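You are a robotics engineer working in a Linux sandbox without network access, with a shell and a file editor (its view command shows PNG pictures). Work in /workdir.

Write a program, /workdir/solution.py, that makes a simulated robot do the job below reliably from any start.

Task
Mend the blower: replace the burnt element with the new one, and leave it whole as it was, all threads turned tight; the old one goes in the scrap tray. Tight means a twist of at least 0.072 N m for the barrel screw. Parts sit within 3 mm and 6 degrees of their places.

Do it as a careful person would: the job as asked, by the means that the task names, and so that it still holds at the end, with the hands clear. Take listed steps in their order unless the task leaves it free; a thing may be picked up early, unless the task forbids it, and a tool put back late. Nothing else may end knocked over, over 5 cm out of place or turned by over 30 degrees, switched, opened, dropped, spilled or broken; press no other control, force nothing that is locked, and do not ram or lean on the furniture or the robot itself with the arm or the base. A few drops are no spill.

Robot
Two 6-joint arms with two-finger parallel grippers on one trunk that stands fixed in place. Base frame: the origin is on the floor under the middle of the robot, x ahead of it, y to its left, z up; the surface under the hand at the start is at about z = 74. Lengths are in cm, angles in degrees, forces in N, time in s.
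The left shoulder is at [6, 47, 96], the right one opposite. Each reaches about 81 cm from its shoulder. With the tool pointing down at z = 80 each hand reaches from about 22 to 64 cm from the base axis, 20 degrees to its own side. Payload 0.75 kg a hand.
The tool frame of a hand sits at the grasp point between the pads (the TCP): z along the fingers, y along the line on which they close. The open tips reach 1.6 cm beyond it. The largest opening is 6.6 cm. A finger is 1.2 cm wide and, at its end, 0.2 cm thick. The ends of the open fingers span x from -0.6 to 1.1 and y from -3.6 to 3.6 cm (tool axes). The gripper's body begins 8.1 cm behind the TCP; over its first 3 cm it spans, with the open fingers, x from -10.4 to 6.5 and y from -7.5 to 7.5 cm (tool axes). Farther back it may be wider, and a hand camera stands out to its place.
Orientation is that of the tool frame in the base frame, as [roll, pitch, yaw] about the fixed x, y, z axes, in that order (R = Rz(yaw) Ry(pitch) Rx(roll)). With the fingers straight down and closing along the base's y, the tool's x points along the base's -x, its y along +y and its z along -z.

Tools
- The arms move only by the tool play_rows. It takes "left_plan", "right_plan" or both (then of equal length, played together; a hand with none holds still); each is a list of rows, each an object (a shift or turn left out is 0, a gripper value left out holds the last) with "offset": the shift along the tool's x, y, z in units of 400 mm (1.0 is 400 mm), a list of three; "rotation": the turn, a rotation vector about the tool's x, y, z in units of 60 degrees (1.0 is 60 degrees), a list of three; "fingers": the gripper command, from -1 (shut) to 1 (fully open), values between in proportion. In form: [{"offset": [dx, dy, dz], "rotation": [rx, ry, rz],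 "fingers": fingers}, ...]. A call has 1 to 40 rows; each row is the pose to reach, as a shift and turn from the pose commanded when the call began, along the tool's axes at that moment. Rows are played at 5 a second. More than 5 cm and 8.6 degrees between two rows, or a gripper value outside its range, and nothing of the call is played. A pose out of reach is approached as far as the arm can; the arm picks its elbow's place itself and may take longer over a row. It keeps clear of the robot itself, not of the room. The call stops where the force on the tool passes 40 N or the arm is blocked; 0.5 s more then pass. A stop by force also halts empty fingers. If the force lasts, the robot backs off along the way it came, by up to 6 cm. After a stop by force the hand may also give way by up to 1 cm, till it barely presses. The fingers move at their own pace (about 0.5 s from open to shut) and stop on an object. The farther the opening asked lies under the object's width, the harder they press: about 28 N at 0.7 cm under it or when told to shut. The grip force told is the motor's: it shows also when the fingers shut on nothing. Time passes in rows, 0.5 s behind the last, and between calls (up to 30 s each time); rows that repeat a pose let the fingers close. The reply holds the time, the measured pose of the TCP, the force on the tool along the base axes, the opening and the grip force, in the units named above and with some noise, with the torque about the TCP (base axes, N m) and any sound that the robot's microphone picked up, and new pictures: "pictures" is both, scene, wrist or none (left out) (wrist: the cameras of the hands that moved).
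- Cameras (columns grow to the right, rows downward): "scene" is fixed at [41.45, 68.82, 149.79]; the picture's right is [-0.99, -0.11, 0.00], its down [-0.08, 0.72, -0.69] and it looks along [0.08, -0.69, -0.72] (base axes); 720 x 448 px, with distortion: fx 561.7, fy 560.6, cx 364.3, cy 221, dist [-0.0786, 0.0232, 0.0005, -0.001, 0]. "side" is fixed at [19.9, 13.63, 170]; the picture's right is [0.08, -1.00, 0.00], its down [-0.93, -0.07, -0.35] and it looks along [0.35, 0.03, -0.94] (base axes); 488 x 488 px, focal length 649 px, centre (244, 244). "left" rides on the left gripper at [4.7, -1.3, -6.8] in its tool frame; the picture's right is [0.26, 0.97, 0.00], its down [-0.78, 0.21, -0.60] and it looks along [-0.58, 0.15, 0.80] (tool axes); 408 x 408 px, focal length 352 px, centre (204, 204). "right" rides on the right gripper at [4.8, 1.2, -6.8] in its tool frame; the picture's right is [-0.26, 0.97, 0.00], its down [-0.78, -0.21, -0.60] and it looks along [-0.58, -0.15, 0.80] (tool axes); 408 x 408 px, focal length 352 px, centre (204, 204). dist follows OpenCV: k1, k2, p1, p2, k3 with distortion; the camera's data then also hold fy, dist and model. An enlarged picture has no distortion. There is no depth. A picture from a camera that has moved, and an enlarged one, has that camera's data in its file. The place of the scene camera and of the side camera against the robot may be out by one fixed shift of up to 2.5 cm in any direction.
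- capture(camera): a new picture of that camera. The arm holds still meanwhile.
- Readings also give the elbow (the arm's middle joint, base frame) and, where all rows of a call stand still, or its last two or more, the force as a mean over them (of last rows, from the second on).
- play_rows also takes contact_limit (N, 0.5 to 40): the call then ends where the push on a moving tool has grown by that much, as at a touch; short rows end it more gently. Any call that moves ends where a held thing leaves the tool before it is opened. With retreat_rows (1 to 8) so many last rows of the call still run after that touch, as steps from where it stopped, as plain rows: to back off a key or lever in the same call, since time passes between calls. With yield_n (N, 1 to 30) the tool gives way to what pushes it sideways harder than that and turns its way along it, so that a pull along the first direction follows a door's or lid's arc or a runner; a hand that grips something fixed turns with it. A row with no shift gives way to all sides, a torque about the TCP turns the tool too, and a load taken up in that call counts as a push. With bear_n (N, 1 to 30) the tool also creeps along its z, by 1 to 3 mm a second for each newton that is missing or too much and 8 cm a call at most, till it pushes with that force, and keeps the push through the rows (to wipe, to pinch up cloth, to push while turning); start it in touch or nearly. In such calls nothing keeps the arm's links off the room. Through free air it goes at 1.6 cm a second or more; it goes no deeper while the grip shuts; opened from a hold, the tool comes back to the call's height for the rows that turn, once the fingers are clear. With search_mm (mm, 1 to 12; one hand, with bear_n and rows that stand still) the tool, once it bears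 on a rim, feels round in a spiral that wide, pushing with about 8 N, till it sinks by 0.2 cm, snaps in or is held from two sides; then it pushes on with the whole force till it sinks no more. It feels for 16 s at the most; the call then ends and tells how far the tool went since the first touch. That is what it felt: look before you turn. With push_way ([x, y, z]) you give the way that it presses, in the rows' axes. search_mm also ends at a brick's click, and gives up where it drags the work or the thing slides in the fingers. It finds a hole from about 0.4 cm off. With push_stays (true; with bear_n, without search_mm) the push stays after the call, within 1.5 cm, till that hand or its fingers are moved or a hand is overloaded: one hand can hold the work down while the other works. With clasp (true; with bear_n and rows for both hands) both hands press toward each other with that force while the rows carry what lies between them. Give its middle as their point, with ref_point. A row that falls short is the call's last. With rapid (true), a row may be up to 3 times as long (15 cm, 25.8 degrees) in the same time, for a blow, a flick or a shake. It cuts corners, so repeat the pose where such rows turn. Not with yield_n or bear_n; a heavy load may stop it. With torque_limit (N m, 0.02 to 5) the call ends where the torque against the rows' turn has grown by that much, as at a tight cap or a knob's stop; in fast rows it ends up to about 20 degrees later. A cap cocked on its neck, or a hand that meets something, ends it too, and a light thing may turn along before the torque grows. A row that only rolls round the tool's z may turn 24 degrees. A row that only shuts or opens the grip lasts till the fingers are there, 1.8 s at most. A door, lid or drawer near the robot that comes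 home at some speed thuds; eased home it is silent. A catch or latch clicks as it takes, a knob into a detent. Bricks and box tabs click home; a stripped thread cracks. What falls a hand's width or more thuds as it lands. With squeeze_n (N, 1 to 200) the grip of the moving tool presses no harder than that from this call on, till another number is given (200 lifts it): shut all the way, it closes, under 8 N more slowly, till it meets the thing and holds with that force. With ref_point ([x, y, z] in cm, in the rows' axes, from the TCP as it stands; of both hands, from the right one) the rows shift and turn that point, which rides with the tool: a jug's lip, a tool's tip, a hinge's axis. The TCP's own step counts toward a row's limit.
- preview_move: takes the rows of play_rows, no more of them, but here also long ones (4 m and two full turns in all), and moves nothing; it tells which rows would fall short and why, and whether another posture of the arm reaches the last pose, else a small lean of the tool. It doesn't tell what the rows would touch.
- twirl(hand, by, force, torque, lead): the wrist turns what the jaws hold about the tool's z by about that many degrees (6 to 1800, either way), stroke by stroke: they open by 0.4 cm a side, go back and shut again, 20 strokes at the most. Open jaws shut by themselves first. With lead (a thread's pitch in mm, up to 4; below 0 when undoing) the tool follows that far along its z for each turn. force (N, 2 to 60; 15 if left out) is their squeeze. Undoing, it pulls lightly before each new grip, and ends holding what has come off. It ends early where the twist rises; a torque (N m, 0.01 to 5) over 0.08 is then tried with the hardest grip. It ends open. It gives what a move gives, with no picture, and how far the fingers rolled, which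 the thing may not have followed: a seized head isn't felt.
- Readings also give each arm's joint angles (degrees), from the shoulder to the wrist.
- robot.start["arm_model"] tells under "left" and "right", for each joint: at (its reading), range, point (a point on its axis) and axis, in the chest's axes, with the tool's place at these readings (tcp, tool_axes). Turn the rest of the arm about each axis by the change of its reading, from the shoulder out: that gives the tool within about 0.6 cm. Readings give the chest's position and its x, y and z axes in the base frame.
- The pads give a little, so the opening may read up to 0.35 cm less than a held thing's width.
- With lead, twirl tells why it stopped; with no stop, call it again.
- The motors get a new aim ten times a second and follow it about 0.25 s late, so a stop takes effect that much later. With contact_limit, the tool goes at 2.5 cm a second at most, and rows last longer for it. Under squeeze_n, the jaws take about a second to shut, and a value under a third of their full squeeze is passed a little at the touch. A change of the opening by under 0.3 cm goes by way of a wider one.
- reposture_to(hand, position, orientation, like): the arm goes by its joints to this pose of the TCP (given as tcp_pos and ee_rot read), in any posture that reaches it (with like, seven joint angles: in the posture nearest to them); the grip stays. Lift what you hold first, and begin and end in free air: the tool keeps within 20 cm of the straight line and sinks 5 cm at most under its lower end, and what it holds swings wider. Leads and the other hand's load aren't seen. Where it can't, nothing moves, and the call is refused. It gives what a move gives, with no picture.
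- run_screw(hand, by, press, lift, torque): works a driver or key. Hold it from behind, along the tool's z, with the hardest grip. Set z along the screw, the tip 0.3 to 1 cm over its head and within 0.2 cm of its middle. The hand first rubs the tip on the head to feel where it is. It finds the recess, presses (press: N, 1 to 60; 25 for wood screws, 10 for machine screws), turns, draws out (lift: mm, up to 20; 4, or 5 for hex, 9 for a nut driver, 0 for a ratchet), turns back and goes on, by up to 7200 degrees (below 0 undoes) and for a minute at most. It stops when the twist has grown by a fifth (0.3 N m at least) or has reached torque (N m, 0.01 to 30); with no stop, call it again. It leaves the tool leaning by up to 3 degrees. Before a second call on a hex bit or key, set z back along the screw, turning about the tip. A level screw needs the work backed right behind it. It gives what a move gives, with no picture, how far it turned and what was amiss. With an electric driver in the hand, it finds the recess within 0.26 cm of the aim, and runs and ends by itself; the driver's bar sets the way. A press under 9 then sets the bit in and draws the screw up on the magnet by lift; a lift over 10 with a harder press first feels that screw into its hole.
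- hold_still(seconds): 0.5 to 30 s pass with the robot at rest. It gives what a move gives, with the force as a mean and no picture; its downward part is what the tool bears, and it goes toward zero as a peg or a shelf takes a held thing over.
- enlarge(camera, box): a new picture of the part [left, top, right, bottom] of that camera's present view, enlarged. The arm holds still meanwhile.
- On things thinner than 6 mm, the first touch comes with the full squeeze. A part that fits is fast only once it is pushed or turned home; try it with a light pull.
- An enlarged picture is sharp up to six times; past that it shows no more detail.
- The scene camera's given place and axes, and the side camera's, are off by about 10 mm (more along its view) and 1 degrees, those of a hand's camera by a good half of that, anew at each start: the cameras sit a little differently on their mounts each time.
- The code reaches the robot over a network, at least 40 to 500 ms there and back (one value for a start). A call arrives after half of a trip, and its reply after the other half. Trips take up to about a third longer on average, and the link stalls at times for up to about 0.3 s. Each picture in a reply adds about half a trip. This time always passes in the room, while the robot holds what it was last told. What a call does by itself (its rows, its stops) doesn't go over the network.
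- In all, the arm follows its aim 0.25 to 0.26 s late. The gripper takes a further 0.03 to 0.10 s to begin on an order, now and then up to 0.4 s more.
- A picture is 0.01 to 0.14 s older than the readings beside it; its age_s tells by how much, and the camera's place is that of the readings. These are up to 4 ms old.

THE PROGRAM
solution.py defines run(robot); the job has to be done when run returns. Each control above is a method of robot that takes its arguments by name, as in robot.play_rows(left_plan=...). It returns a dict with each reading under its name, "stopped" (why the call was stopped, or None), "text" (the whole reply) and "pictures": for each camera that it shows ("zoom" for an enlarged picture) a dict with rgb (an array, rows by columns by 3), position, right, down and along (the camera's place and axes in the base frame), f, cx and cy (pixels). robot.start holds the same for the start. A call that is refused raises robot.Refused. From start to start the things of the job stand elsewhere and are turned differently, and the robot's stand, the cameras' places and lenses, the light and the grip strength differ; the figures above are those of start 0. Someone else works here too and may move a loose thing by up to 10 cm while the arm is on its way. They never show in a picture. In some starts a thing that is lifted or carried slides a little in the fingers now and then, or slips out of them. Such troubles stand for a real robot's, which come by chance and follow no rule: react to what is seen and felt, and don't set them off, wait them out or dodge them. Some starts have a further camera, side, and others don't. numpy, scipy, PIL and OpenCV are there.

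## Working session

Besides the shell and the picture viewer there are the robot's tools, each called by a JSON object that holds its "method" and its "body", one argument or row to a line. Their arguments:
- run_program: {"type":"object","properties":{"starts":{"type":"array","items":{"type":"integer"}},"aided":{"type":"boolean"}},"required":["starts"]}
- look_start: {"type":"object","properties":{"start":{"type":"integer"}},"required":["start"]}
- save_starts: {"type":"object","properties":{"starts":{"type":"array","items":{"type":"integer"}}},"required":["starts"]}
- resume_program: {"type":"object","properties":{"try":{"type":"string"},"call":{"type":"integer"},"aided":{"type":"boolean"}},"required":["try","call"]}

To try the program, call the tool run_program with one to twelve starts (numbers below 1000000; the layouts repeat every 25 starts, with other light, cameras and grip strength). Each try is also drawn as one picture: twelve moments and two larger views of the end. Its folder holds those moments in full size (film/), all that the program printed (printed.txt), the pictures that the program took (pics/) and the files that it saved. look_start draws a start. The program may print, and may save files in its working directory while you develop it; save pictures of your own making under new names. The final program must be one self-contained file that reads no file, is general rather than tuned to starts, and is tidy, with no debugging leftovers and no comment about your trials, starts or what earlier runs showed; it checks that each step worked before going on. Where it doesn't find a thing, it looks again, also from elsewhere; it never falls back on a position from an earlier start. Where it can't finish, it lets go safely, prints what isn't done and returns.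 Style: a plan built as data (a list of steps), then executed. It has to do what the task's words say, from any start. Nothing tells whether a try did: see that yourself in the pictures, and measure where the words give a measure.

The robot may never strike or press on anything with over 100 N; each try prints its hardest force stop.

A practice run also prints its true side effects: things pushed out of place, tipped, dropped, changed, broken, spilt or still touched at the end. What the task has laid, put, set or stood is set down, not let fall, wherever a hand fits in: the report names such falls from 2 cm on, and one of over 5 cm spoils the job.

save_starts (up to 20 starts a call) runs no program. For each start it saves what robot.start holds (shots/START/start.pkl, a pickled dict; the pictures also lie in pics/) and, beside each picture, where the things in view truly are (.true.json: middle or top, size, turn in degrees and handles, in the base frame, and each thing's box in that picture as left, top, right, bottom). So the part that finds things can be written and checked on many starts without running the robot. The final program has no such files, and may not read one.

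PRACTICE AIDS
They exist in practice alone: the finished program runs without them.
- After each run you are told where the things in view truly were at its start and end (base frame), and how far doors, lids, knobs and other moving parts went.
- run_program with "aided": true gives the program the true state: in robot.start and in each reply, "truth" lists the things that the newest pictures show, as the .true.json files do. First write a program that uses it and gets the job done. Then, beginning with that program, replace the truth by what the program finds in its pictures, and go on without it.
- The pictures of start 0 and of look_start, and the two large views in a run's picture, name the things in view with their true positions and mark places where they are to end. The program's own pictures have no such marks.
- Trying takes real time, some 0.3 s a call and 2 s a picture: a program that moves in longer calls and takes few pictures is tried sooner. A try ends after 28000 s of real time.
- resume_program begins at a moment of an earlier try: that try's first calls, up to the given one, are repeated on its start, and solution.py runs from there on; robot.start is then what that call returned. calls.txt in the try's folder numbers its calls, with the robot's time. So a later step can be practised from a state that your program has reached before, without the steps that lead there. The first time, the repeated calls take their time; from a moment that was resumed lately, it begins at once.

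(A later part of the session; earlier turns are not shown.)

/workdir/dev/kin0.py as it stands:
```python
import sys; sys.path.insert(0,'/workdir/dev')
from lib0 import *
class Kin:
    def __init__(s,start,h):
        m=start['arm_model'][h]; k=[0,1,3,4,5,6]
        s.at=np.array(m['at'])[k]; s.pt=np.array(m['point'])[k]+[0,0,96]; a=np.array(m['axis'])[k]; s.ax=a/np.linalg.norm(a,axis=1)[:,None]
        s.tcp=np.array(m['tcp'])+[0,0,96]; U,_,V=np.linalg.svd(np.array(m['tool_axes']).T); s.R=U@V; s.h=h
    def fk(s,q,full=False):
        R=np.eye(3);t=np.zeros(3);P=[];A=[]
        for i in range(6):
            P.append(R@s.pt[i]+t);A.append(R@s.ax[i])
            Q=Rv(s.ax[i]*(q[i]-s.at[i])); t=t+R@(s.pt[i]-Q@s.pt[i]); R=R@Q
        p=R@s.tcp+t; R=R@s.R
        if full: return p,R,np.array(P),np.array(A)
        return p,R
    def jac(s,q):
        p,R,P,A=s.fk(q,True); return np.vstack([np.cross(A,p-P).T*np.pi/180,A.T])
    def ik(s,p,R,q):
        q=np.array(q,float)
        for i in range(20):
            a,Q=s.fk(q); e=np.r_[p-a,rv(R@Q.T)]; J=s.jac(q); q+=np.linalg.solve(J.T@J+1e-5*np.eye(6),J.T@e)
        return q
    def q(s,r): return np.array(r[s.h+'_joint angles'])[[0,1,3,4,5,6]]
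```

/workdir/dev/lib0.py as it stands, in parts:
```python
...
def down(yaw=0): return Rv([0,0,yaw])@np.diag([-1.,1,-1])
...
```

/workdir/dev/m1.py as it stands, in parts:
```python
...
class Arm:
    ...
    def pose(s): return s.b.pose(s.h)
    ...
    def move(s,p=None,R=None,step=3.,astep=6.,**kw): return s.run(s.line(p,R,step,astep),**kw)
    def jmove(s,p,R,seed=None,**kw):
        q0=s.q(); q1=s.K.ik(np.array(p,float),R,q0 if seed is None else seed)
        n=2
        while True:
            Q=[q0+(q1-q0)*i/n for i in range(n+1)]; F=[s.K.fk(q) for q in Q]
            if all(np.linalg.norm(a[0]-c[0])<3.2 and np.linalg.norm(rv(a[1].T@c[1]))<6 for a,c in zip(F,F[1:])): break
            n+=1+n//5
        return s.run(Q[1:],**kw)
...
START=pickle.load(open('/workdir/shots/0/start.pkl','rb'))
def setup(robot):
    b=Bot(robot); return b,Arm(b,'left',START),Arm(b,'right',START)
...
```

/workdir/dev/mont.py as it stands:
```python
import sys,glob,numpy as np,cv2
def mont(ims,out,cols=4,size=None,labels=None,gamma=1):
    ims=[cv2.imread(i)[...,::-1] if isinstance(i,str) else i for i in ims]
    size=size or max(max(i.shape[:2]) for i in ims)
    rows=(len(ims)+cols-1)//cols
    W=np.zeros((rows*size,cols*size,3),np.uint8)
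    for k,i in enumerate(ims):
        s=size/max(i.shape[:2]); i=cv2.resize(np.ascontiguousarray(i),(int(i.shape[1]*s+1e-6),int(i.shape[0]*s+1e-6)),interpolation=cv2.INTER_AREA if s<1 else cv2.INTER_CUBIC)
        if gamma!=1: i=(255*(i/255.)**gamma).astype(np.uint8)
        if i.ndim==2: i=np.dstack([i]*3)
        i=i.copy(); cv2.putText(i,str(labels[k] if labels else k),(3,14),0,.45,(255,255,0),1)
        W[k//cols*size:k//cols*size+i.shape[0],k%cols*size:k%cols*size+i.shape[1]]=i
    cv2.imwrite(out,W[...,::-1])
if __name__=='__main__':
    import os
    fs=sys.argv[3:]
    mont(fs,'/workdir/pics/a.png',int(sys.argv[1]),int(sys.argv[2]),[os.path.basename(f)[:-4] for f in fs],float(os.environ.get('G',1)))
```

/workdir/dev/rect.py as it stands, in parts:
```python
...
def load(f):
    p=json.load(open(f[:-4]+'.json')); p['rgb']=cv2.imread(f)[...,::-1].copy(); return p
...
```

View /workdir/pics/a.png

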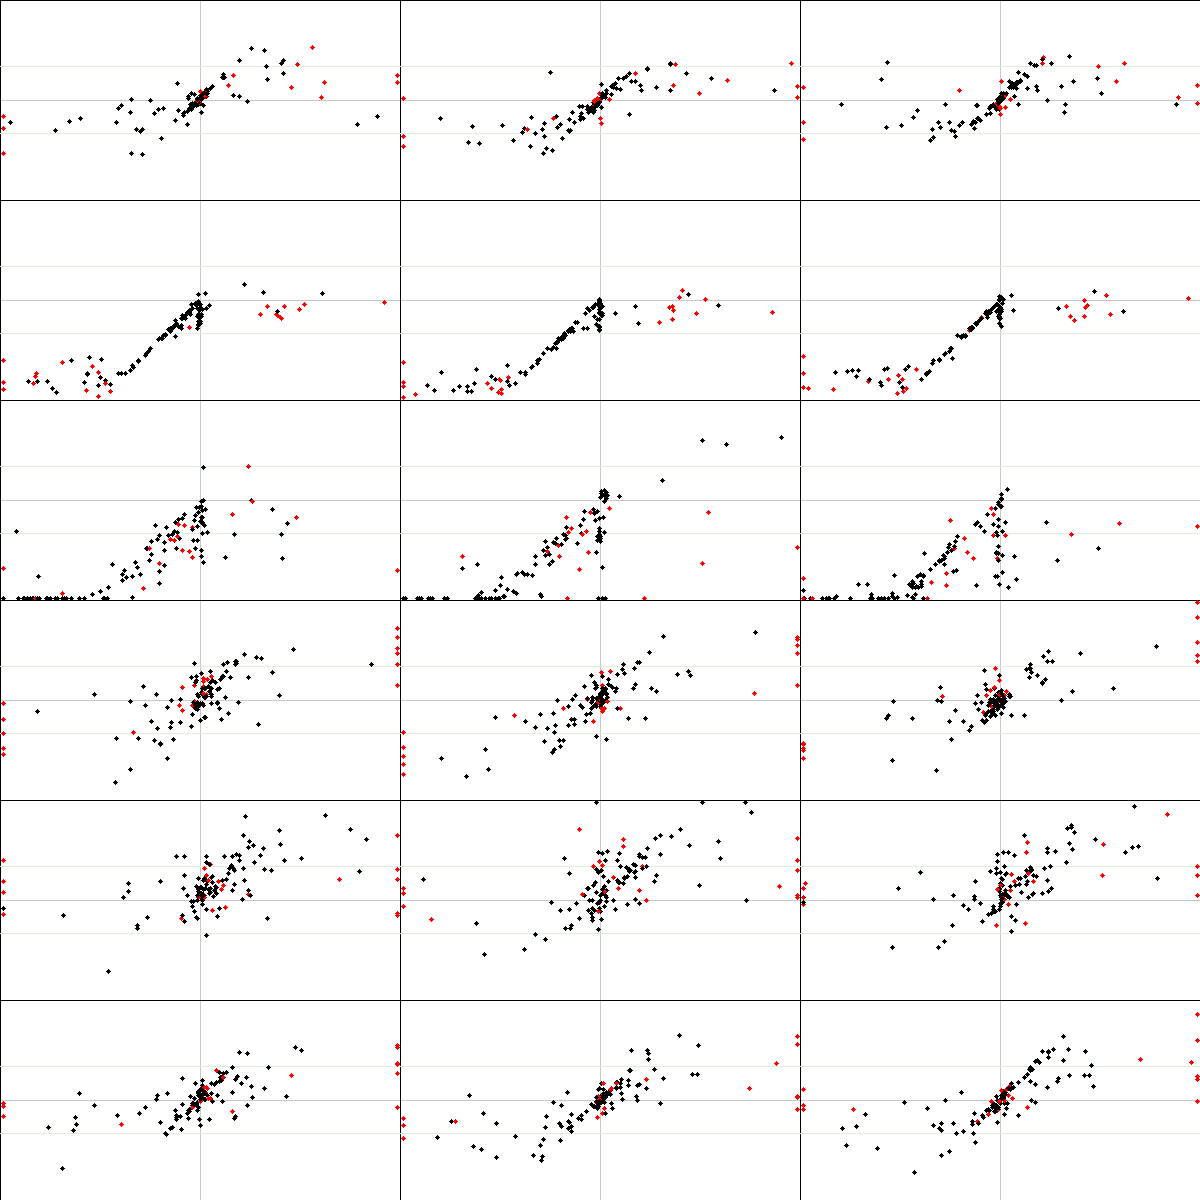

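```bash
cd /workdir; mkdir -p dev/src; cat > dev/src/a_motion.py <<'EOF'
"""Mends the hand blower: strips it, swaps the burnt element and builds it up again.

Lengths are in cm and angles in degrees. Poses are (position, rotation matrix) in the base frame.
"""
import cv2
import numpy as np
from scipy.optimize import least_squares
from scipy.spatial.transform import Rotation

X, Y, Z = np.eye(3)


class Trouble(Exception):
    """A step did not work."""


# ---------------------------------------------------------------- geometry

def vec(*values):
    return np.array(values, float)


def norm(v):
    return float(np.linalg.norm(v))


def unit(v):
    v = np.asarray(v, float)
    return v / np.maximum(np.linalg.norm(v, axis=-1, keepdims=True), 1e-9)


def turn(rotvec):
    """The matrix of a rotation vector."""
    return cv2.Rodrigues(np.radians(np.asarray(rotvec, float)))[0]


def rotvec(R):
    return Rotation.from_matrix(R).as_rotvec(degrees=True)


def orthonormal(R):
    u, _, v = np.linalg.svd(np.asarray(R, float))
    return u @ v


def frame(z, x):
    """Axes with this z, and an x as near to the given one as can be."""
    z = unit(z)
    x = unit(x - z * np.dot(x, z))
    return np.array([x, np.cross(z, x), z]).T


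def swing(a, b):
    """The smallest rotation that takes direction a to direction b."""
    a, b = unit(a), unit(b)
    axis = np.cross(a, b)
    return turn(unit(axis) * np.degrees(np.arctan2(norm(axis), a @ b)))


def angle_between(a, b):
    return float(np.degrees(np.arccos(np.clip(unit(a) @ unit(b), -1, 1))))


def heading(angle):
    return vec(np.cos(np.radians(angle)), np.sin(np.radians(angle)), 0)


def bearing(v):
    return float(np.degrees(np.arctan2(v[1], v[0])))


def wrap(angle, period=360):
    return (angle + period / 2) % period - period / 2


def downward(camera_side):
    """Fingers straight down, with the hand camera toward this bearing."""
    return frame(-Z, heading(camera_side))


# ---------------------------------------------------------------- arms

class Link:
    """Passes calls on to the robot and keeps the newest readings."""

    def __init__(self, robot):
        self.robot = robot
        self.readings = robot.start

    def call(self, name, **arguments):
        reply = getattr(self.robot, name)(**arguments)
        if "left_tcp_pos" in reply:
            self.readings = reply
        return reply


class Chain:
    """Kinematics of the six joints of an arm."""

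    JOINTS = [0, 1, 3, 4, 5, 6]

    def __init__(self, start, side):
        model = start["arm_model"][side]
        chest = np.array(start["chest position"], float).round(0)
        self.home = np.array(model["at"])[self.JOINTS]
        self.limits = np.array(model["range"])[self.JOINTS]
        self.points = np.array(model["point"])[self.JOINTS] + chest
        self.axes = unit(np.array(model["axis"])[self.JOINTS])
        self.tcp = np.array(model["tcp"]) + chest
        self.tool_axes = orthonormal(np.array(model["tool_axes"]).T)
        self.shoulder = self.points[1]

    def links(self, q):
        """The tool's pose, and a point on and the direction of each joint's axis."""
        R, t, points, axes = np.eye(3), np.zeros(3), [], []
        for point, axis, angle in zip(self.points, self.axes, q - self.home):
            points.append(R @ point + t)
            axes.append(R @ axis)
            step = turn(axis * angle)
            t = t + R @ (point - step @ point)
            R = R @ step
        return R @ self.tcp + t, R @ self.tool_axes, np.array(points), np.array(axes)

    def forward(self, q):
        return self.links(q)[:2]

    def jacobian(self, q):
        p, _, points, axes = self.links(q)
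        return np.vstack([np.radians(np.cross(axes, p - points).T), axes.T])

    def inverse(self, p, R, q):
        q = np.array(q, float)
        for _ in range(40):
            at, axes = self.forward(q)
            miss = np.r_[p - at, rotvec(R @ axes.T)]
            if norm(miss) < 1e-3:
                break
            J = self.jacobian(q)
            step = np.linalg.solve(J.T @ J + 1e-5 * np.eye(6), J.T @ miss)
            q += step * min(1, 25 / max(np.abs(step).max(), 1e-9))
        return q

    def gravity(self, q):
        """The weight that each joint bears, as a lever arm of the hand's weight."""
        p, R, points, axes = self.links(q)
        masses = [(1, 1.2, (points[1] + points[2]) / 2), (2, 1.0, (points[2] + points[4]) / 2),
                  (5, 1.0, p + R @ vec(-1.5, 0, -12))]
        return np.array([sum(mass * axes[j] @ np.cross(at - points[j], -Z)
                             for last, mass, at in masses if j <= last) for j in range(6)])
EOF
cat > solution.py <<'EOF'
import sys,os; sys.path.insert(0,'/workdir/dev')
from m1 import *
def run(robot):
    b,L,R=setup(robot); D=[]; rng=np.random.default_rng(1)
    L.move(L.pose()[0]*[1,1,0]+[0,0,112]);R.move(R.pose()[0]*[1,1,0]+[0,0,112]); R.move([30,-30,110]); L.move([30,30,110])
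    for A,sg in ((L,1),(R,-1)):
      for P,G in (([30,30,110],down(0)),([44,28,104],down(0)),([30,45,88],down(0)),([45,48,84],down(70)),([38,15,112],axes([1,-1,-1],[0,0,-1])),([36,15,108],axes([1,-1,0],[0,0,-1])),([30,32,108],down(-90))):
        M=np.diag([1,sg,1.]); P=M@P; G=M@G@M
        A.jmove(P+[0,0,1],G)
        r=b.call('reposture_to',hand=A.h,position=P.tolist(),orientation=Rot.from_matrix(G).as_euler('xyz',degrees=True).tolist())
        cp,cR=P,G; cmd=A.K.ik(cp,cR,A.q()); q00=cmd.copy()
        for s in (1,-1,1,-1):
            c=q00+s*np.array([1,2,-2,1.5,1.5,1.5]); rows=[]
            for k in range(1,4):
                p,Rr=A.K.fk(cmd+(c-cmd)*k/3); rows.append(dict(offset=(cR.T@(p-cp)/40).tolist(),rotation=(rv(cR.T@Rr)/60).tolist()))
            r=b.call('play_rows',**{A.h+'_plan':rows}); cp,cR=p,Rr; cmd=c
            D.append((A.h,s,cmd.copy(),A.q()))
        A.lead=np.zeros(6)
    pickle.dump(D,open('sag.pkl','wb'))
EOF
cat > /tmp/a.py <<'EOF'
import sys,glob; sys.path.insert(0,'/workdir/dev');sys.path.insert(0,'/workdir/dev/src')
from m1 import START,pickle
from a_motion import *
np.set_printoptions(precision=4,suppress=True,linewidth=200)
K={h:Chain(START,h) for h in('left','right')}
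for f in sorted(glob.glob(sys.argv[1]+'*/sag.pkl')):
  D=pickle.load(open(f,'rb'))
  for h in K:
    d=[x for x in D if x[0]==h]; g=np.array([K[h].gravity(x[3]) for x in d]); s=np.array([x[1]*np.array([1,1,-1,1,1,1]) for x in d]); l=np.array([x[2]-x[3] for x in d])
    o=[]
    for j in range(6):
        A=np.c_[g[:,j],s[:,j],s[:,j]*np.abs(g[:,j])]; x=np.linalg.solve(A.T@A+np.diag([1,0,300]),A.T@l[:,j]); o.append('%.4f %.2f %.4f (%.2f)'%(*x,np.std(l[:,j]-A@x)))
    print(h[0],' | '.join(o))
print(g[::4])
EOF
```

```text
(no output)
```

{"method": "run_program", "body": {
  "starts": [0,1,13],
  "aided": true
}}

```text
start 0: the program crashed; ended at 83 s after 47 calls; force stops 0; side effects: none; picture: runs/028_start0/film.png
truly, at the start (base frame, cm): steel barrel middle [45.5, 24.0, 88.1], turned -90.0 degrees; heat guard middle [45.5, 24.0, 87.3], turned -90.0 degrees; new element middle [54.9, 2.4, 76.1], turned -71.0 degrees; nozzle middle [45.5, 24.0, 93.5], turned -90.0 degrees; scrap tray top [51.0, -6.0, 75.3], turned -90.0 degrees; cross screwdriver middle [34.0, 0.0, 76.4], turned 90.0 degrees; hand blower middle [49.2, 24.0, 79.8], turned -90.0 degrees; blower kit board middle [44.0, 24.0, 74.9], turned -90.0 degrees; scrap tray middle [51.0, -6.0, 76.3], turned -90.0 degrees
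truly, at the end (base frame, cm): steel barrel middle [45.5, 24.0, 88.1], turned -90.0 degrees; heat guard middle [45.5, 24.0, 87.3], turned -90.0 degrees; new element middle [54.9, 2.4, 76.1], turned -71.0 degrees; nozzle middle [45.5, 24.0, 93.5], turned -90.0 degrees; scrap tray top [51.0, -6.0, 75.3], turned -90.0 degrees
<frozen runpy>:88: UserWarning: Gimbal lock detected. Setting third angle to zero since it is not possible to uniquely determine all angles.
Traceback (most recent call last):
  File "solution.py", line 9, in run
    A.jmove(P+[0,0,1],G)
    ~~~~~~~^^^^^^^^^^^^^
  File "/workdir/dev/m1.py", line 45, in jmove
    return s.run(Q[1:],**kw)
           ~~~~~^^^^^^^^^^^^
  File "/workdir/dev/m1.py", line 35, in run
    s.play(Q[:20],**{k:v for k,v in kw.items() if k not in('pictures','hold')}); Q=Q[20:]
    ~~~~~~^^^^^^^^^^^^^^^^^^^^^^^^^^^^^^^^^^^^^^^^^^^^^^^^^^^^^^^^^^^^^^^^^^^^^
  File "/workdir/dev/m1.py", line 19, in play
    r=s.b.call('play_rows',**{s.h+'_plan':rows},**kw)
  File "/workdir/dev/lib0.py", line 15, in call
    r=getattr(s.r,name)(**kw); s.n+=1
Refused: row 1 steps farther than a row can; nothing moved

start 1: the program crashed; ended at 78 s after 46 calls; force stops 0; side effects: none; picture: runs/028_start1/film.png
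truly, at the start (base frame, cm): ceramic diffuser middle [50.5, 19.0, 90.4], turned -90.0 degrees; steel barrel middle [50.5, 19.0, 88.1], turned -90.0 degrees; heat guard middle [50.5, 19.0, 87.3], turned -90.0 degrees; new element middle [45.4, 9.4, 76.0], turned 97.0 degrees; nozzle middle [50.5, 19.0, 93.5], turned -90.0 degrees; scrap tray top [56.0, -11.0, 75.3], turned -90.0 degrees; cross screwdriver middle [39.0, -5.0, 76.4], turned 90.0 degrees; hand blower middle [54.3, 19.0, 79.8], turned -90.0 degrees; blower kit board middle [49.0, 19.0, 74.9], turned -90.0 degrees; scrap tray middle [56.0, -11.0, 76.3], turned -90.0 degrees
truly, at the end (base frame, cm): ceramic diffuser middle [50.5, 19.0, 90.4], turned -90.0 degrees; steel barrel middle [50.5, 19.0, 88.1], turned -90.0 degrees; heat guard middle [50.5, 19.0, 87.3], turned -90.0 degrees; new element middle [45.4, 9.4, 76.0], turned 97.0 degrees; nozzle middle [50.5, 19.0, 93.5], turned -90.0 degrees; scrap tray top [56.0, -11.0, 75.3], turned -90.0 degrees; blower kit board middle [49.0, 19.0, 74.9], turned -90.0 degrees; hand blower middle [54.3, 19.0, 79.8], turned -90.0 degrees; cross screwdriver middle [39.0, -5.0, 76.4], turned 90.0 degrees
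<frozen runpy>:88: UserWarning: Gimbal lock detected. Setting third angle to zero since it is not possible to uniquely determine all angles.
Traceback (most recent call last):
  File "solution.py", line 9, in run
    A.jmove(P+[0,0,1],G)
    ~~~~~~~^^^^^^^^^^^^^
  File "/workdir/dev/m1.py", line 45, in jmove
    return s.run(Q[1:],**kw)
           ~~~~~^^^^^^^^^^^^
  File "/workdir/dev/m1.py", line 35, in run
    s.play(Q[:20],**{k:v for k,v in kw.items() if k not in('pictures','hold')}); Q=Q[20:]
    ~~~~~~^^^^^^^^^^^^^^^^^^^^^^^^^^^^^^^^^^^^^^^^^^^^^^^^^^^^^^^^^^^^^^^^^^^^^
  File "/workdir/dev/m1.py", line 19, in play
    r=s.b.call('play_rows',**{s.h+'_plan':rows},**kw)
  File "/workdir/dev/lib0.py", line 15, in call
    r=getattr(s.r,name)(**kw); s.n+=1
Refused: row 1 steps farther than a row can; nothing moved

start 13: the program crashed; ended at 82 s after 47 calls; force stops 0; side effects: none; picture: runs/028_start13/film.png
truly, at the start (base frame, cm): steel barrel middle [50.5, 14.0, 88.1], turned -90.0 degrees; heat guard middle [50.5, 14.0, 87.3], turned -90.0 degrees; new element middle [46.2, 3.0, 76.0], turned 36.0 degrees; nozzle middle [50.5, 14.0, 93.5], turned -90.0 degrees; scrap tray top [54.6, -10.4, 75.3], turned -95.0 degrees; cross screwdriver middle [39.0, -10.0, 76.4], turned 90.0 degrees; hand blower middle [54.3, 14.0, 79.8], turned -90.0 degrees; scrap tray middle [54.6, -10.4, 76.3], turned -95.0 degrees; blower kit board middle [49.0, 14.0, 74.9], turned -90.0 degrees
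truly, at the end (base frame, cm): steel barrel middle [50.5, 14.0, 88.1], turned -90.0 degrees; heat guard middle [50.5, 14.0, 87.3], turned -90.0 degrees; new element middle [46.2, 3.0, 76.0], turned 36.0 degrees; nozzle middle [50.5, 14.0, 93.5], turned -90.0 degrees; scrap tray top [54.6, -10.4, 75.3], turned -95.0 degrees; blower kit board middle [49.0, 14.0, 74.9], turned -90.0 degrees; hand blower middle [54.3, 14.0, 79.8], turned -90.0 degrees; cross screwdriver middle [39.0, -10.0, 76.4], turned 90.0 degrees
<frozen runpy>:88: UserWarning: Gimbal lock detected. Setting third angle to zero since it is not possible to uniquely determine all angles.
Traceback (most recent call last):
  File "solution.py", line 9, in run
    A.jmove(P+[0,0,1],G)
    ~~~~~~~^^^^^^^^^^^^^
  File "/workdir/dev/m1.py", line 45, in jmove
    return s.run(Q[1:],**kw)
           ~~~~~^^^^^^^^^^^^
  File "/workdir/dev/m1.py", line 35, in run
    s.play(Q[:20],**{k:v for k,v in kw.items() if k not in('pictures','hold')}); Q=Q[20:]
    ~~~~~~^^^^^^^^^^^^^^^^^^^^^^^^^^^^^^^^^^^^^^^^^^^^^^^^^^^^^^^^^^^^^^^^^^^^^
  File "/workdir/dev/m1.py", line 19, in play
    r=s.b.call('play_rows',**{s.h+'_plan':rows},**kw)
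  File "/workdir/dev/lib0.py", line 15, in call
    r=getattr(s.r,name)(**kw); s.n+=1
Refused: row 1 steps farther than a row can; nothing moved
```

```bash
cd /workdir; python3 /tmp/a.py runs/028
```

```text
Traceback (most recent call last):
  File "/tmp/a.py", line 14, in <module>
    print(g[::4])
          ^
NameError: name 'g' is not defined
```

```bash
cd /workdir; python3 - <<'EOF'
s=open('dev/src/a_motion.py').read()
i=s.index('    def inverse(self, p, R, q):'); j=s.index('    def gravity(self, q):')
s=s[:i]+'''    def solve(self, p, R, near=None):
        """Joint angles for a pose, elbow up; None if it is out of reach.

        Of the two wrist postures it takes the one nearer to the given angles, else the unflipped.
        """
        wrist = p + R @ self.wrist - self.shoulder
        reach = norm(wrist)
        upper, fore = self.lengths
        if not 20 < reach < upper + fore - 0.02:
            return None
        bend = np.degrees(np.arccos((reach ** 2 - upper ** 2 - fore ** 2) / (2 * upper * fore)))
        lift = np.degrees(np.arctan2(wrist[2], np.hypot(*wrist[:2]))
                          + np.arcsin(fore * np.sin(np.radians(bend)) / reach))
        q = vec(self.axes[0, 2] * bearing(wrist), 90 - lift, bend, 0, 0, 0) + self.zeros
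        _, plain, _, axes = self.links(q)
        basis = frame(axes[3], np.cross(axes[4], axes[3]))
        M = basis.T @ R @ plain.T @ basis
        first, pitch = np.degrees([np.arctan2(M[1, 2], M[0, 2]), np.arccos(np.clip(M[2, 2], -1, 1))])
        last = np.degrees(np.arctan2(M[2, 1], -M[2, 0])) * np.sign(axes[5] @ axes[3])
        postures = [vec(first, pitch, last), vec(wrap(first + 180), -pitch, wrap(last + 180))]
        if near is None:
            q[3:] = min(postures, key=lambda w: abs(w[0]))
        else:
            postures = [near[3:] + wrap(w - near[3:]) for w in postures]
            q[3:] = min(postures, key=lambda w: norm(w - near[3:]))
        return self.polish(p, R, q)

    def polish(self, p, R, q, damping=1e-5):
        for _ in range(2):
            at, axes = self.forward(q)
            J = self.jacobian(q)
            q = q + np.linalg.solve(J.T @ J + damping * np.eye(6),
                                    J.T @ np.r_[p - at, rotvec(R @ axes.T)])
        return q

    def allows(self, q, margin=3):
        return q is not None and bool(np.all(q > self.limits[:, 0] + margin)
                                      and np.all(q < self.limits[:, 1] - margin))

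'''+s[j:]
s=s.replace('''        self.shoulder = self.points[1]
''','''        self.shoulder, elbow, wrist = self.points[[1, 2, 4]]
        self.wrist = self.tool_axes.T @ (wrist - self.tcp)
        self.lengths = norm(elbow - self.shoulder), norm(wrist - elbow)
        self.zeros = np.zeros(6)
        self.zeros[:3] = self.home[:3] - vec(self.axes[0, 2] * bearing(wrist - self.shoulder),
                                             0, angle_between(elbow - self.shoulder, wrist - elbow))
        self.zeros[1] -= np.degrees(np.arctan2((elbow - self.shoulder) @ heading(bearing(wrist - self.shoulder)),
                                               (elbow - self.shoulder)[2]))
''')
open('dev/src/a_motion.py','w').write(s)
EOF
cat > /tmp/t.py <<'EOF'
import sys,time; sys.path.insert(0,'/workdir/dev');sys.path.insert(0,'/workdir/dev/src')
from m1 import START,pickle
from a_motion import *
np.set_printoptions(precision=3,suppress=True,linewidth=200)
rng=np.random.default_rng(0)
for st in (0,15,23):
 S=pickle.load(open(f'/workdir/shots/{st}/start.pkl','rb'))
 for h in('left','right'):
  K=Chain(S,h); E=[];t=time.time()
  for i in range(200):
    q=rng.uniform([-20,-20,25,-80,-90,-170],[80,50,130,80,120,170]); p,R=K.forward(q); r=K.solve(p,R); E.append(np.abs(r-q).max())
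  print(K.zeros,K.wrist,K.lengths,np.percentile(E,[50,90,99,100]),(time.time()-t)/200,S['chest position'])
EOF
python3 /tmp/t.py; python3 - <<'EOF'
import pickle
print([pickle.load(open(f'/workdir/shots/{i}/start.pkl','rb'))['chest position'] for i in range(0,30,2)])
print([pickle.load(open(f'/workdir/shots/{i}/start.pkl','rb'))['chest axes'] for i in range(0,30,10)])
EOF
```

```text
[  0.002 -11.231  11.222   0.      0.      0.   ] [ -0.012   0.001 -19.972] (30.585731967700237, 30.003608116358276) [0.    0.    0.01  0.109] 0.001444951295852661 [-0.01, 0.02, 96.0]
[  0.002 -11.232  11.222   0.      0.      0.   ] [ -0.01   -0.006 -19.973] (30.587893029759346, 29.995029588250116) [0.    0.    0.041 2.405] 0.0011748671531677246 [-0.01, 0.02, 96.0]
[  0.009 -11.24   11.246   0.      0.      0.   ] [ -0.009   0.008 -19.979] (30.584196899706225, 29.99762823957921) [0.    0.    0.053 0.47 ] 0.0016855394840240478 [-0.0, -0.0, 96.01]
[  0.003 -11.238  11.245   0.      0.      0.   ] [ -0.007  -0.    -19.973] (30.583529881293952, 29.999709998598323) [0.    0.    0.006 0.284] 0.0014178359508514404 [-0.0, -0.0, 96.01]
[ -0.005 -11.221  11.225   0.      0.      0.   ] [ -0.005   0.007 -19.979] (30.581348891113358, 30.006482632924502) [0.    0.    0.004 2.447] 0.001154778003692627 [-0.01, -0.0, 95.99]
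[ -0.001 -11.229  11.211   0.      0.      0.   ] [ -0.012   0.007 -19.973] (30.587924087783403, 30.005294532798708) [  0.      0.      0.053 178.825] 0.0012396323680877687 [-0.01, -0.0, 95.99]
[[-0.01, 0.02, 96.0], [0.0, -0.01, 96.0], [-0.02, -0.0, 95.99], [-0.01, -0.0, 95.99], [0.01, -0.01, 96.01], [0.0, -0.02, 95.99], [0.01, -0.01, 95.99], [0.01, 0.0, 96.01], [-0.0, -0.02, 96.0], [-0.0, -0.0, 96.0], [-0.0, -0.01, 96.02], [0.0, -0.01, 95.99], [0.02, -0.01, 96.01], [-0.0, 0.0, 95.98], [-0.0, 0.0, 96.02]]
[[[1.0, 0.0, 0.0], [0.0, 1.0, 0.0], [0.0, 0.0, 1.0]], [[1.0, 0.0, 0.0], [0.0, 1.0, 0.0], [0.0, 0.0, 1.0]], [[1.0, 0.0004, 0.0], [-0.0004, 1.0, 0.0], [0.0, 0.0, 1.0]]]
```

```bash
cd /workdir; cat > dev/src/b_arm.py <<'EOF'


class Arm:
    """One arm, moved in true poses: its readings are corrected by what its camera has seen.

    The joints trail their command by the sag under gravity and by a band of friction.
    The arm tracks that lead and adds it to what it commands.
    """

    SAG = vec(0, -0.0105, -0.0135, -0.02, -0.02, 0)
    FRICTION = vec(0.16, 0.72, 0.42, 0.16, 0.2, 0.22)
    OPENING = 6.6

    def __init__(self, link, side):
        self.link, self.side = link, side
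        self.chain = Chain(link.robot.start, side)
        self.play_state = np.zeros(6)
        self.errors = np.zeros(ARM_ERRORS)

    def read(self, name):
        return self.link.readings[f"{self.side}_{name}"]

    @property
    def gap(self):
        return self.read("finger_gap")

    @property
    def q(self):
        """The joint angles as read, refined with the pose as read."""
        coarse = np.array(self.read("joint angles"))[Chain.JOINTS]
        p, R = self.chain.forward(coarse)
        axes = Rotation.from_euler("xyz", self.read("ee_rot"), degrees=True).as_matrix()
        weight = vec(5, 5, 5, 1, 1, 1)
        J = self.chain.jacobian(coarse) * weight[:, None]
        miss = np.r_[self.read("tcp_pos") - p, rotvec(axes @ R.T)] * weight
        return coarse + np.linalg.solve(J.T @ J + np.eye(6), J.T @ miss)

    def pose_at(self, q, errors=None):
        errors = self.errors if errors is None else errors
        p, R = self.chain.forward(q + errors[OFFSETS] + errors[FLEX] * self.chain.gravity(q))
        return p + errors[LOCAL][:3], turn(errors[LOCAL][3:]) @ R

    def pose(self):
        return self.pose_at(self.q)

    def point(self, in_tool):
        p, R = self.pose()
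        return p + R @ in_tool

    def joints_for(self, p, R, near=None):
        """The readings at which the tool truly has this pose; None if it cannot."""
        errors = self.errors
        q = self.chain.solve(p - errors[LOCAL][:3], turn(-errors[LOCAL][3:]) @ R, near)
        if q is None:
            return None
        q = q - errors[OFFSETS] - errors[FLEX] * self.chain.gravity(q)
        return q if self.chain.allows(q) and q[2] > 17 else None

    def reach(self, p, R, near=None):
        q = self.joints_for(p, R, near)
        if q is None:
            raise Trouble(f"the {self.side} arm cannot reach {np.round(p, 1)}")
        return q

    def command(self, q, play_state):
        return q + self.SAG * self.chain.gravity(q) + self.FRICTION * play_state

    def play(self, path, free=True, boost=1.0, hold=0, fingers=None, **options):
        """Plays one call along these joint angles. Not free: the tool may lean on something."""
        start = self.q
        origin, axes = last = self.chain.forward(self.command(start, self.play_state))
        state, anchor, rows = self.play_state.copy(), start, []
        for q in path:
            moves = np.abs(q - anchor) > 0.03
            way = np.sign(q - anchor)
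            state = np.where(moves & (state * way < 1), state + boost * (way - state), state)
            anchor = np.where(moves, q, anchor)
            p, R = self.chain.forward(self.command(q, state))
            spin = rotvec(last[1].T @ R)
            parts = int(np.ceil(max(norm(p - last[0]) / 4.8, norm(spin) / 8.3, 1e-6)))
            for share in np.arange(1, parts + 1) / parts:
                rows.append({"offset": (axes.T @ (last[0] + (p - last[0]) * share - origin) / 40).tolist(),
                             "rotation": (rotvec(axes.T @ last[1] @ turn(spin * share)) / 60).tolist()})
            last = p, R
        rows += [dict(rows[-1]) for _ in range(hold)]
        if fingers is not None:
            for row in rows:
                row["fingers"] = 2 * fingers / self.OPENING - 1
        reply = self.link.call("play_rows", **{f"{self.side}_plan": rows}, **options)
        end = self.q
        if reply["stopped"]:
            self.play_state = np.clip(-self.SAG * self.chain.gravity(end) / self.FRICTION, -1.2, 1.2)
            return reply
        self.play_state = state + (path[-1] - end) / self.FRICTION
        if free:
            driven = (np.abs(end - start) > 0.15) & (np.abs(state) > 0.5) | (np.ptp(path, axis=0) > 1)
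            self.play_state = np.where(driven, 0.7 * np.sign(state) + 0.3 * self.play_state, self.play_state)
            self.play_state = np.clip(self.play_state, -1.5, 1.5)
        return reply

    def follow(self, path, **options):
        """Plays a path of any length, and fails where the arm is stopped unasked."""
        calls = int(np.ceil(len(path) / 22))
        for part in np.array_split(np.array(path), calls):
            reply = self.play(list(part), **options)
            if reply["stopped"]:
                if "contact_limit" not in options and "torque_limit" not in options:
                    raise Trouble(f"the {self.side} arm was stopped: {reply['stopped']}")
                break
        return reply

    def line(self, p, R, step=3.0, about=np.zeros(3)):
        """A joint path on which a point of the tool goes straight to p."""
        q = self.q
        p0, R0 = self.pose_at(q)
        p0 = p0 + R0 @ about
        spin = rotvec(R @ R0.T)
        count = int(np.ceil(max(norm(p - p0) / step, norm(spin) / 6.5, 1e-6)))
        path = []
        for share in np.arange(1, count + 1) / count:
            axes = turn(spin * share) @ R0
            q = self.reach(p0 + (p - p0) * share - axes @ about, axes, q)
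            path.append(q)
        return path

    def move(self, p, R=None, step=3.0, about=np.zeros(3), **options):
        return self.follow(self.line(p, self.pose()[1] if R is None else R, step, about), **options)

    def sweep(self, target, **options):
        """Goes to these joint angles, all joints together."""
        q = self.q
        probes = [self.chain.forward(q + (target - q) * share) for share in np.linspace(0, 1, 13)]
        pace = max(max(norm(a[0] - b[0]) / 3.4, norm(rotvec(a[1].T @ b[1])) / 6.5)
                   for a, b in zip(probes, probes[1:]))
        count = int(np.ceil(12 * pace + 1e-6))
        return self.follow([q + (target - q) * k / count for k in range(1, count + 1)], **options)

    def nudge(self, p, R, about=np.zeros(3), free=True, **options):
        """One small step that puts a point of the tool at p, with as few joints as it takes."""
        q = self.q
        at, axes = self.pose_at(q)
        lever = axes @ about
        J = self.chain.jacobian(q)
        J[:3] += np.radians(np.cross(J[3:].T, lever).T)
        weight = vec(1, 1, 0.5, 0.06, 0.06, 0.06)
        miss = np.r_[p - at - lever, rotvec(R @ axes.T)] * weight
        J = J * weight[:, None]
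        used = np.ones(6, bool)
        while True:
            step = np.zeros(6)
            step[used] = np.linalg.solve(J[:, used].T @ J[:, used] + 4e-4 * np.eye(used.sum()), J[:, used].T @ miss)
            slight = np.where(used, np.abs(step) * np.maximum(np.linalg.norm(J, axis=0), 0.2), np.inf)
            if slight.min() > 0.045 or used.sum() == 1:
                break
            used[slight.argmin()] = False
        return self.play([q + step], free=free, boost=0.8, **options)

    def settle(self, p, R, about=np.zeros(3), within=0.08, tries=8):
        """Brings a point of the tool to p, within this distance sideways."""
        for _ in range(tries):
            at, axes = self.pose()
            miss = p - at - axes @ about
            if norm(miss[:2]) < within and abs(miss[2]) < 0.12 + within and norm(rotvec(R @ axes.T)) < 1.2:
                break
            self.nudge(p, R, about)

    def go(self, p, R, about=np.zeros(3), within=0.15, step=3.0):
        self.move(p, R, step, about)
        self.settle(p, R, about, within)

    def set_fingers(self, opening, rows=2, **options):
        row = {"fingers": 2 * opening / self.OPENING - 1}
        return self.link.call("play_rows", **{f"{self.side}_plan": [row] * rows}, **options)
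EOF
python3 - <<'EOF'
s=open('/workdir/dev/src/a_motion.py').read()
s=s.replace('''# ---------------------------------------------------------------- arms
''','''# ---------------------------------------------------------------- arms

# What is learnt of an arm: its joints' zero offsets, their flex under weight,
# the place of the camera on the hand, and a local shift and turn of the hand.
OFFSETS, FLEX, MOUNT, LOCAL = (slice(k, k + 6) for k in (0, 6, 12, 18))
ARM_ERRORS = 24

''')
open('/workdir/dev/src/a_motion.py','w').write(s)
EOF
cat > dev/S.py <<'EOF'
import glob,pickle,sys,time
for _f in sorted(glob.glob('/workdir/dev/src/[a-y]_*.py')): exec(compile(open(_f).read(),_f,'exec'))
np.set_printoptions(precision=2,suppress=True,linewidth=200)
START=pickle.load(open('/workdir/shots/0/start.pkl','rb'))
def slim(r): return {k:v for k,v in r.items() if k not in('pictures','text')}
def arms(robot):
    if 'arm_model' not in robot.start: robot.start['arm_model']=START['arm_model']
    k=Link(robot); return k,Arm(k,'left'),Arm(k,'right')
def truth(k,name):
    return [t for t in k.readings.get('truth',[]) if name in t['name'] and 'centre' in t]
def brief(k,name): print('     ',[(t['name'][:9],t['centre'],t['yaw'],t['tilt']) for t in truth(k,name)])
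def extra(k):
    L=[l for l in k.readings['text'].split('\n') if not l.startswith(('time:','left_','right_','chest','left joints','right joints'))]
    if L: print('   TEXT',L)
def show(A,tag=''):
    print(tag,'t',A.link.readings['time'],A.read('tcp_pos'),A.read('ee_rot'),'F',A.read('wrist_force'),'M',A.read('moment'),'gap',A.gap,A.link.readings['stopped'] or '')
def Rm(e): return Rotation.from_euler('xyz',e,degrees=True).as_matrix()
EOF
cat > solution.py <<'EOF'
import sys,os; sys.path.insert(0,'/workdir/dev')
from S import *
def run(robot):
    k,L,R=arms(robot); D=[]; E=[]
    for A,sg in ((L,1),(R,-1)):
        A.move(A.pose()[0]*[1,1,0]+[0,0,112]); A.sweep(A.reach(vec(30,30*sg,110),downward(180)))
    for A,sg in ((L,1),(R,-1)):
      for P,G in (([44,28,104],downward(180)),([30,45,88],downward(180)),([45,48,84],downward(250)),([30,35,108],downward(180)),([38,15,112],frame(vec(1,-1,-1),-Z)),([36,15,108],frame(vec(1,-1,-.05),-Z)),([30,32,108],downward(90))):
        M=np.diag([1,sg,1.]); P=M@P; G=M@G@M
        A.sweep(A.reach(P,G)); e=[A.pose()[0]-P]; tip=vec(0,0,10)
        for i in range(5): A.nudge(P+G@tip,G,tip); e.append(A.point(tip)-P-G@tip)
        E.append(e)
        r=k.call('reposture_to',hand=A.side,position=P.tolist(),orientation=Rotation.from_matrix(G).as_euler('xyz',degrees=True).tolist())
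        cp,cR=P,G; cmd=A.chain.solve(cp,cR,A.q); q00=cmd.copy()
        for s in (1,-1,1,-1):
            c=q00+s*np.array([1,2,-2,1.5,1.5,1.5]); rows=[]
            for n in range(1,4):
                p,Rr=A.chain.forward(cmd+(c-cmd)*n/3); rows.append(dict(offset=(cR.T@(p-cp)/40).tolist(),rotation=(rotvec(cR.T@Rr)/60).tolist()))
            r=k.call('play_rows',**{A.side+'_plan':rows}); cp,cR=p,Rr; cmd=c
            D.append((A.side,s,cmd.copy(),A.q))
        A.play_state=(cmd-A.command(A.q,0))/A.FRICTION
    pickle.dump(D,open('sag.pkl','wb')); print(np.linalg.norm(np.array(E)[:,:,:2],axis=2).mean(0),np.abs(np.array(E)[:,:,2]).mean(0))
EOF
```

```text
(no output)
```

{"method": "run_program", "body": {
  "starts": [0,13],
  "aided": true
}}

```text
start 0: the program crashed; ended at 2 s after 2 calls; force stops 0; side effects: none; picture: runs/029_start0/film.png
truly, at the start (base frame, cm): steel barrel middle [45.5, 24.0, 88.1], turned -90.0 degrees; heat guard middle [45.5, 24.0, 87.3], turned -90.0 degrees; new element middle [54.9, 2.4, 76.1], turned -71.0 degrees; nozzle middle [45.5, 24.0, 93.5], turned -90.0 degrees; scrap tray top [51.0, -6.0, 75.3], turned -90.0 degrees; cross screwdriver middle [34.0, 0.0, 76.4], turned 90.0 degrees; hand blower middle [49.2, 24.0, 79.8], turned -90.0 degrees; blower kit board middle [44.0, 24.0, 74.9], turned -90.0 degrees; scrap tray middle [51.0, -6.0, 76.3], turned -90.0 degrees
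truly, at the end (base frame, cm): steel barrel middle [45.5, 24.0, 88.1], turned -90.0 degrees; heat guard middle [45.5, 24.0, 87.3], turned -90.0 degrees; new element middle [54.9, 2.4, 76.1], turned -71.0 degrees; nozzle middle [45.5, 24.0, 93.5], turned -90.0 degrees; scrap tray top [51.0, -6.0, 75.3], turned -90.0 degrees; cross screwdriver middle [34.0, 0.0, 76.4], turned 90.0 degrees; hand blower middle [49.2, 24.0, 79.8], turned -90.0 degrees; scrap tray middle [51.0, -6.0, 76.3], turned -90.0 degrees; blower kit board middle [44.0, 24.0, 74.9], turned -90.0 degrees
Traceback (most recent call last):
  File "solution.py", line 6, in run
    A.move(A.pose()[0]*[1,1,0]+[0,0,112]); A.sweep(A.reach(vec(30,30*sg,110),downward(180)))
    ~~~~~~^^^^^^^^^^^^^^^^^^^^^^^^^^^^^^^
  File "/workdir/dev/src/b_arm.py", line 127, in move
    return self.follow(self.line(p, self.pose()[1] if R is None else R, step, about), **options)
                       ~~~~~~~~~^^^^^^^^^^^^^^^^^^^^^^^^^^^^^^^^^^^^^^^^^^^^^^^^^^^^
  File "/workdir/dev/src/b_arm.py", line 122, in line
    q = self.reach(p0 + (p - p0) * share - axes @ about, axes, q)
  File "/workdir/dev/src/b_arm.py", line 62, in reach
    raise Trouble(f"the {self.side} arm cannot reach {np.round(p, 1)}")
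S.Trouble: the right arm cannot reach [ 28.5  -4.  112. ]

start 13: the program ran to its end; ended at 179 s after 158 calls; force stops 0; side effects: none; picture: runs/029_start13/film.png
truly, at the start (base frame, cm): steel barrel middle [50.5, 14.0, 88.1], turned -90.0 degrees; heat guard middle [50.5, 14.0, 87.3], turned -90.0 degrees; new element middle [46.2, 3.0, 76.0], turned 36.0 degrees; nozzle middle [50.5, 14.0, 93.5], turned -90.0 degrees; scrap tray top [54.6, -10.4, 75.3], turned -95.0 degrees; cross screwdriver middle [39.0, -10.0, 76.4], turned 90.0 degrees; hand blower middle [54.3, 14.0, 79.8], turned -90.0 degrees; scrap tray middle [54.6, -10.4, 76.3], turned -95.0 degrees; blower kit board middle [49.0, 14.0, 74.9], turned -90.0 degrees
truly, at the end (base frame, cm): steel barrel middle [50.5, 14.0, 88.1], turned -90.0 degrees; heat guard middle [50.5, 14.0, 87.3], turned -90.0 degrees; new element middle [46.2, 3.0, 76.0], turned 36.0 degrees; nozzle middle [50.5, 14.0, 93.5], turned -90.0 degrees; scrap tray top [54.6, -10.4, 75.3], turned -95.0 degrees; cross screwdriver middle [39.0, -10.0, 76.4], turned 90.0 degrees; hand blower middle [54.3, 14.0, 79.8], turned -90.0 degrees; blower kit board middle [49.0, 14.0, 74.9], turned -90.0 degrees
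[0.11 0.12 0.11 0.09 0.08 0.1 ] [0.22 0.09 0.1  0.12 0.11 0.09]
```

```bash
cd /workdir; python3 /tmp/a.py runs/029
```

```text
l 0.0000 0.11 0.0000 (0.11) | -0.0129 0.18 0.0065 (0.11) | -0.0108 0.45 0.0008 (0.14) | -0.0099 0.25 -0.0015 (0.24) | -0.0061 0.30 0.0040 (0.13) | -0.0570 0.06 -0.0002 (0.28)
r 0.0000 0.17 0.0000 (0.11) | -0.0133 0.34 0.0050 (0.11) | -0.0098 0.25 0.0066 (0.13) | 0.0122 0.18 0.0007 (0.15) | -0.0208 0.28 0.0071 (0.17) | 0.0140 0.17 -0.0000 (0.18)
[[ 0.     81.2658 45.9737  0.506   0.99    0.0031]
 [ 0.     40.4717 36.0022  0.0273  1.1573  0.0205]
 [ 0.     78.0127 35.1524  0.9913  0.1907 -0.049 ]
 [ 0.     40.7964 45.9539  0.5201  0.9865  0.0008]
 [ 0.     52.3571 51.8742 -0.0412  7.2168  0.0665]
 [ 0.     46.185  43.7181  0.4985  8.0267  0.056 ]
 [ 0.     44.1153 45.4435 -1.4211  0.4712  0.0727]]
```

```bash
cd /workdir; python3 - <<'EOF'
s=open('/workdir/dev/src/b_arm.py').read()
s=s.replace('''    SAG = vec(0, -0.0105, -0.0135, -0.02, -0.02, 0)
    FRICTION = vec(0.16, 0.72, 0.42, 0.16, 0.2, 0.22)
''','''    SAG = vec(0, -0.013, -0.0104, -0.01, -0.012, 0)
    FRICTION = vec(0.15, 0.27, 0.3, 0.18, 0.24, 0.18)
    FRICTION_UNDER_LOAD = vec(0, 0.0056, 0.0035, 0, 0.005, 0)
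''')
s=s.replace('''    def command(self, q, play_state):
        return q + self.SAG * self.chain.gravity(q) + self.FRICTION * play_state
''','''    def lead(self, q):
        """The middle and the half width of the band in which the command may lie at rest."""
        weight = self.chain.gravity(q)
        return self.SAG * weight, self.FRICTION + self.FRICTION_UNDER_LOAD * np.abs(weight)

    def command(self, q, play_state):
        sag, band = self.lead(q)
        return q + sag + band * play_state
''')
s=s.replace('''        if reply["stopped"]:
            self.play_state = np.clip(-self.SAG * self.chain.gravity(end) / self.FRICTION, -1.2, 1.2)
            return reply
        self.play_state = state + (path[-1] - end) / self.FRICTION
''','''        sag, band = self.lead(end)
        if reply["stopped"]:
            self.play_state = np.clip(-sag / band, -1.2, 1.2)
            return reply
        self.play_state = state + (path[-1] - end) / band
''')
open('/workdir/dev/src/b_arm.py','w').write(s)
EOF
cat >> dev/S.py <<'EOF'
def spin(A,tip,ax,ang,P=None,step=8.,dz=0):
    p0,R0=A.pose(); P=p0+R0@tip if P is None else P; a=R0@ax; n=int(max(1,np.ceil(abs(ang)/step))); Q=[]; q=A.q
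    for i in range(1,n+1):
        R=turn(a*ang*i/n)@R0; q=A.reach(P+a*dz*i/n-R@tip,R,q); Q.append(q)
    return Q
EOF
cat > solution.py <<'EOF'
import sys,os; sys.path.insert(0,'/workdir/dev')
from S import *
def run(robot):
    k,L,R=arms(robot)
    p,G=L.pose()
    tip=vec(1.55,-.88,16.3); ax=unit(vec(.043,-.05,1))
    S=vec(46.08,27.67,101.81)+Rm([176.3,.6,-179.5])@tip-[-.56,.235,.17]+[-.13,.09,0]
    zoom=lambda:k.call('enlarge',camera='left',box=[160,0,240,80])
    L.move(S+[0,0,1.5],G,about=tip); L.move(S+[0,0,.4],G,about=tip)
    L.settle(S+[0,0,.4],G,tip,.06); zoom(); print(L.point(tip)-S)
    for dz in (.2,0,-.2,-.4):
        L.nudge(S+[0,0,dz],G,tip,free=dz>0,pictures='wrist'); show(L); print(L.point(tip)-S,truth(k,'driver')[0]['foot_top_z'])
    zoom()
    for n in range(3):
        L.follow(spin(L,tip,ax,30,S-[0,0,.4]) if n==2 else spin(L,tip,ax,-30,S-[0,0,.4]),free=False,pictures='wrist'); show(L); brief(k,'barrel screw'); print(L.point(tip)-S,truth(k,'driver')[0]['foot_top_z']); extra(k); zoom()
EOF
```

```text
(no output)
```

{"method": "resume_program", "body": {
  "try": "runs/019_start0",
  "call": 105,
  "aided": true
}}

```text
start 0: the program ran to its end; ended at 149 s after 17 calls; force stops 0; side effects: bl driver is still touched; picture: runs/030_start0/film.png
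truly, at the start (base frame, cm): steel barrel middle [45.5, 24.0, 88.1], turned -90.0 degrees; heat guard middle [45.5, 24.0, 87.3], turned -90.0 degrees; new element middle [54.9, 2.4, 76.1], turned -71.0 degrees; nozzle middle [45.5, 24.0, 93.5], turned -90.0 degrees; scrap tray top [51.0, -6.0, 75.3], turned -90.0 degrees; cross screwdriver middle [34.0, 0.0, 76.4], turned 90.0 degrees; hand blower middle [49.2, 24.0, 79.8], turned -90.0 degrees; blower kit board middle [44.0, 24.0, 74.9], turned -90.0 degrees; scrap tray middle [51.0, -6.0, 76.3], turned -90.0 degrees
truly, at the end (base frame, cm): ceramic diffuser middle [45.5, 24.0, 90.4], turned -90.0 degrees; steel barrel middle [45.5, 24.0, 88.1], turned -90.0 degrees; heat guard middle [44.3, 56.2, 77.8], turned -91.0 degrees; new element middle [54.9, 2.4, 76.1], turned -71.0 degrees; barrel screw middle [45.5, 27.1, 84.4], turned -90.0 degrees; barrel screw middle [45.5, 20.9, 84.4], turned -90.0 degrees; scrap tray top [51.0, -6.0, 75.3], turned -90.0 degrees; cross screwdriver middle [45.8, 27.6, 95.2], turned 13.0 degrees; hand blower middle [49.2, 24.0, 79.8], turned -90.0 degrees; blower kit board middle [44.0, 24.0, 74.9], turned -90.0 degrees; blower leaflet middle [80.6, 15.7, 87.3], turned -108.0 degrees; scrap tray middle [51.0, -6.0, 76.3], turned -90.0 degrees
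[-0.03  0.01  0.4 ]
 t 142.2 [46.51, 27.57, 101.9] [176.8, 1.0, 179.9] F [9.1, -4.7, 0.7] M [-0.03, -0.15, -0.01] gap 3.22 
[ 0.12 -0.08  0.25] [85.4, 106.0]
 t 143.0 [46.43, 27.6, 101.74] [176.7, 0.9, 179.9] F [11.1, -5.2, 2.6] M [0.13, 0.28, 0.0] gap 3.22 
[-0.01 -0.02  0.09] [85.3, 105.8]
 t 143.9 [46.41, 27.61, 101.42] [176.6, 0.9, 179.9] F [7.6, -3.4, 8.2] M [0.05, 0.31, 0.0] gap 3.22 
[-0.01  0.01 -0.23] [84.9, 105.5]
 t 144.7 [46.44, 27.62, 101.42] [176.7, 1.0, -180.0] F [6.4, -1.7, 10.7] M [0.23, 0.36, -0.07] gap 3.22 
[ 0.04 -0.   -0.23] [84.9, 105.5]
 t 146.2 [46.29, 28.11, 101.46] [176.1, 1.5, -149.6] F [-10.1, 5.2, -2.4] M [-0.13, -0.25, 0.01] gap 3.22 
      [('barrel sc', [45.5, 27.1, 84.4], -90.0, 0), ('barrel sc', [45.5, 20.9, 84.4], -90.0, 0)]
[ 0.09  0.06 -0.2 ] [84.9, 105.5]
 t 147.7 [45.93, 28.52, 101.47] [175.8, 2.1, -119.5] F [-9.9, 4.9, 0.3] M [0.04, -0.14, -0.03] gap 3.22 
      [('barrel sc', [45.5, 27.1, 84.4], -90.0, 0), ('barrel sc', [45.5, 20.9, 84.4], -90.0, 0)]
[ 0.06  0.16 -0.2 ] [85.0, 105.5]
 t 149.2 [46.18, 28.19, 101.43] [176.4, 1.5, -149.4] F [12.1, -6.2, 3.7] M [0.04, 0.34, 0.0] gap 3.22 
      [('barrel sc', [45.5, 27.1, 84.4], -90.0, 0), ('barrel sc', [45.5, 20.9, 84.4], -90.0, 0)]
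[ 0.02  0.06 -0.23] [84.9, 105.5]
```

```bash
cd /workdir; P=$(ls -d runs/*|tail -1)/pics; python3 dev/mont.py 5 320 $(ls $P/*zoom.png| tail -5)
```

```text
(no output)
```

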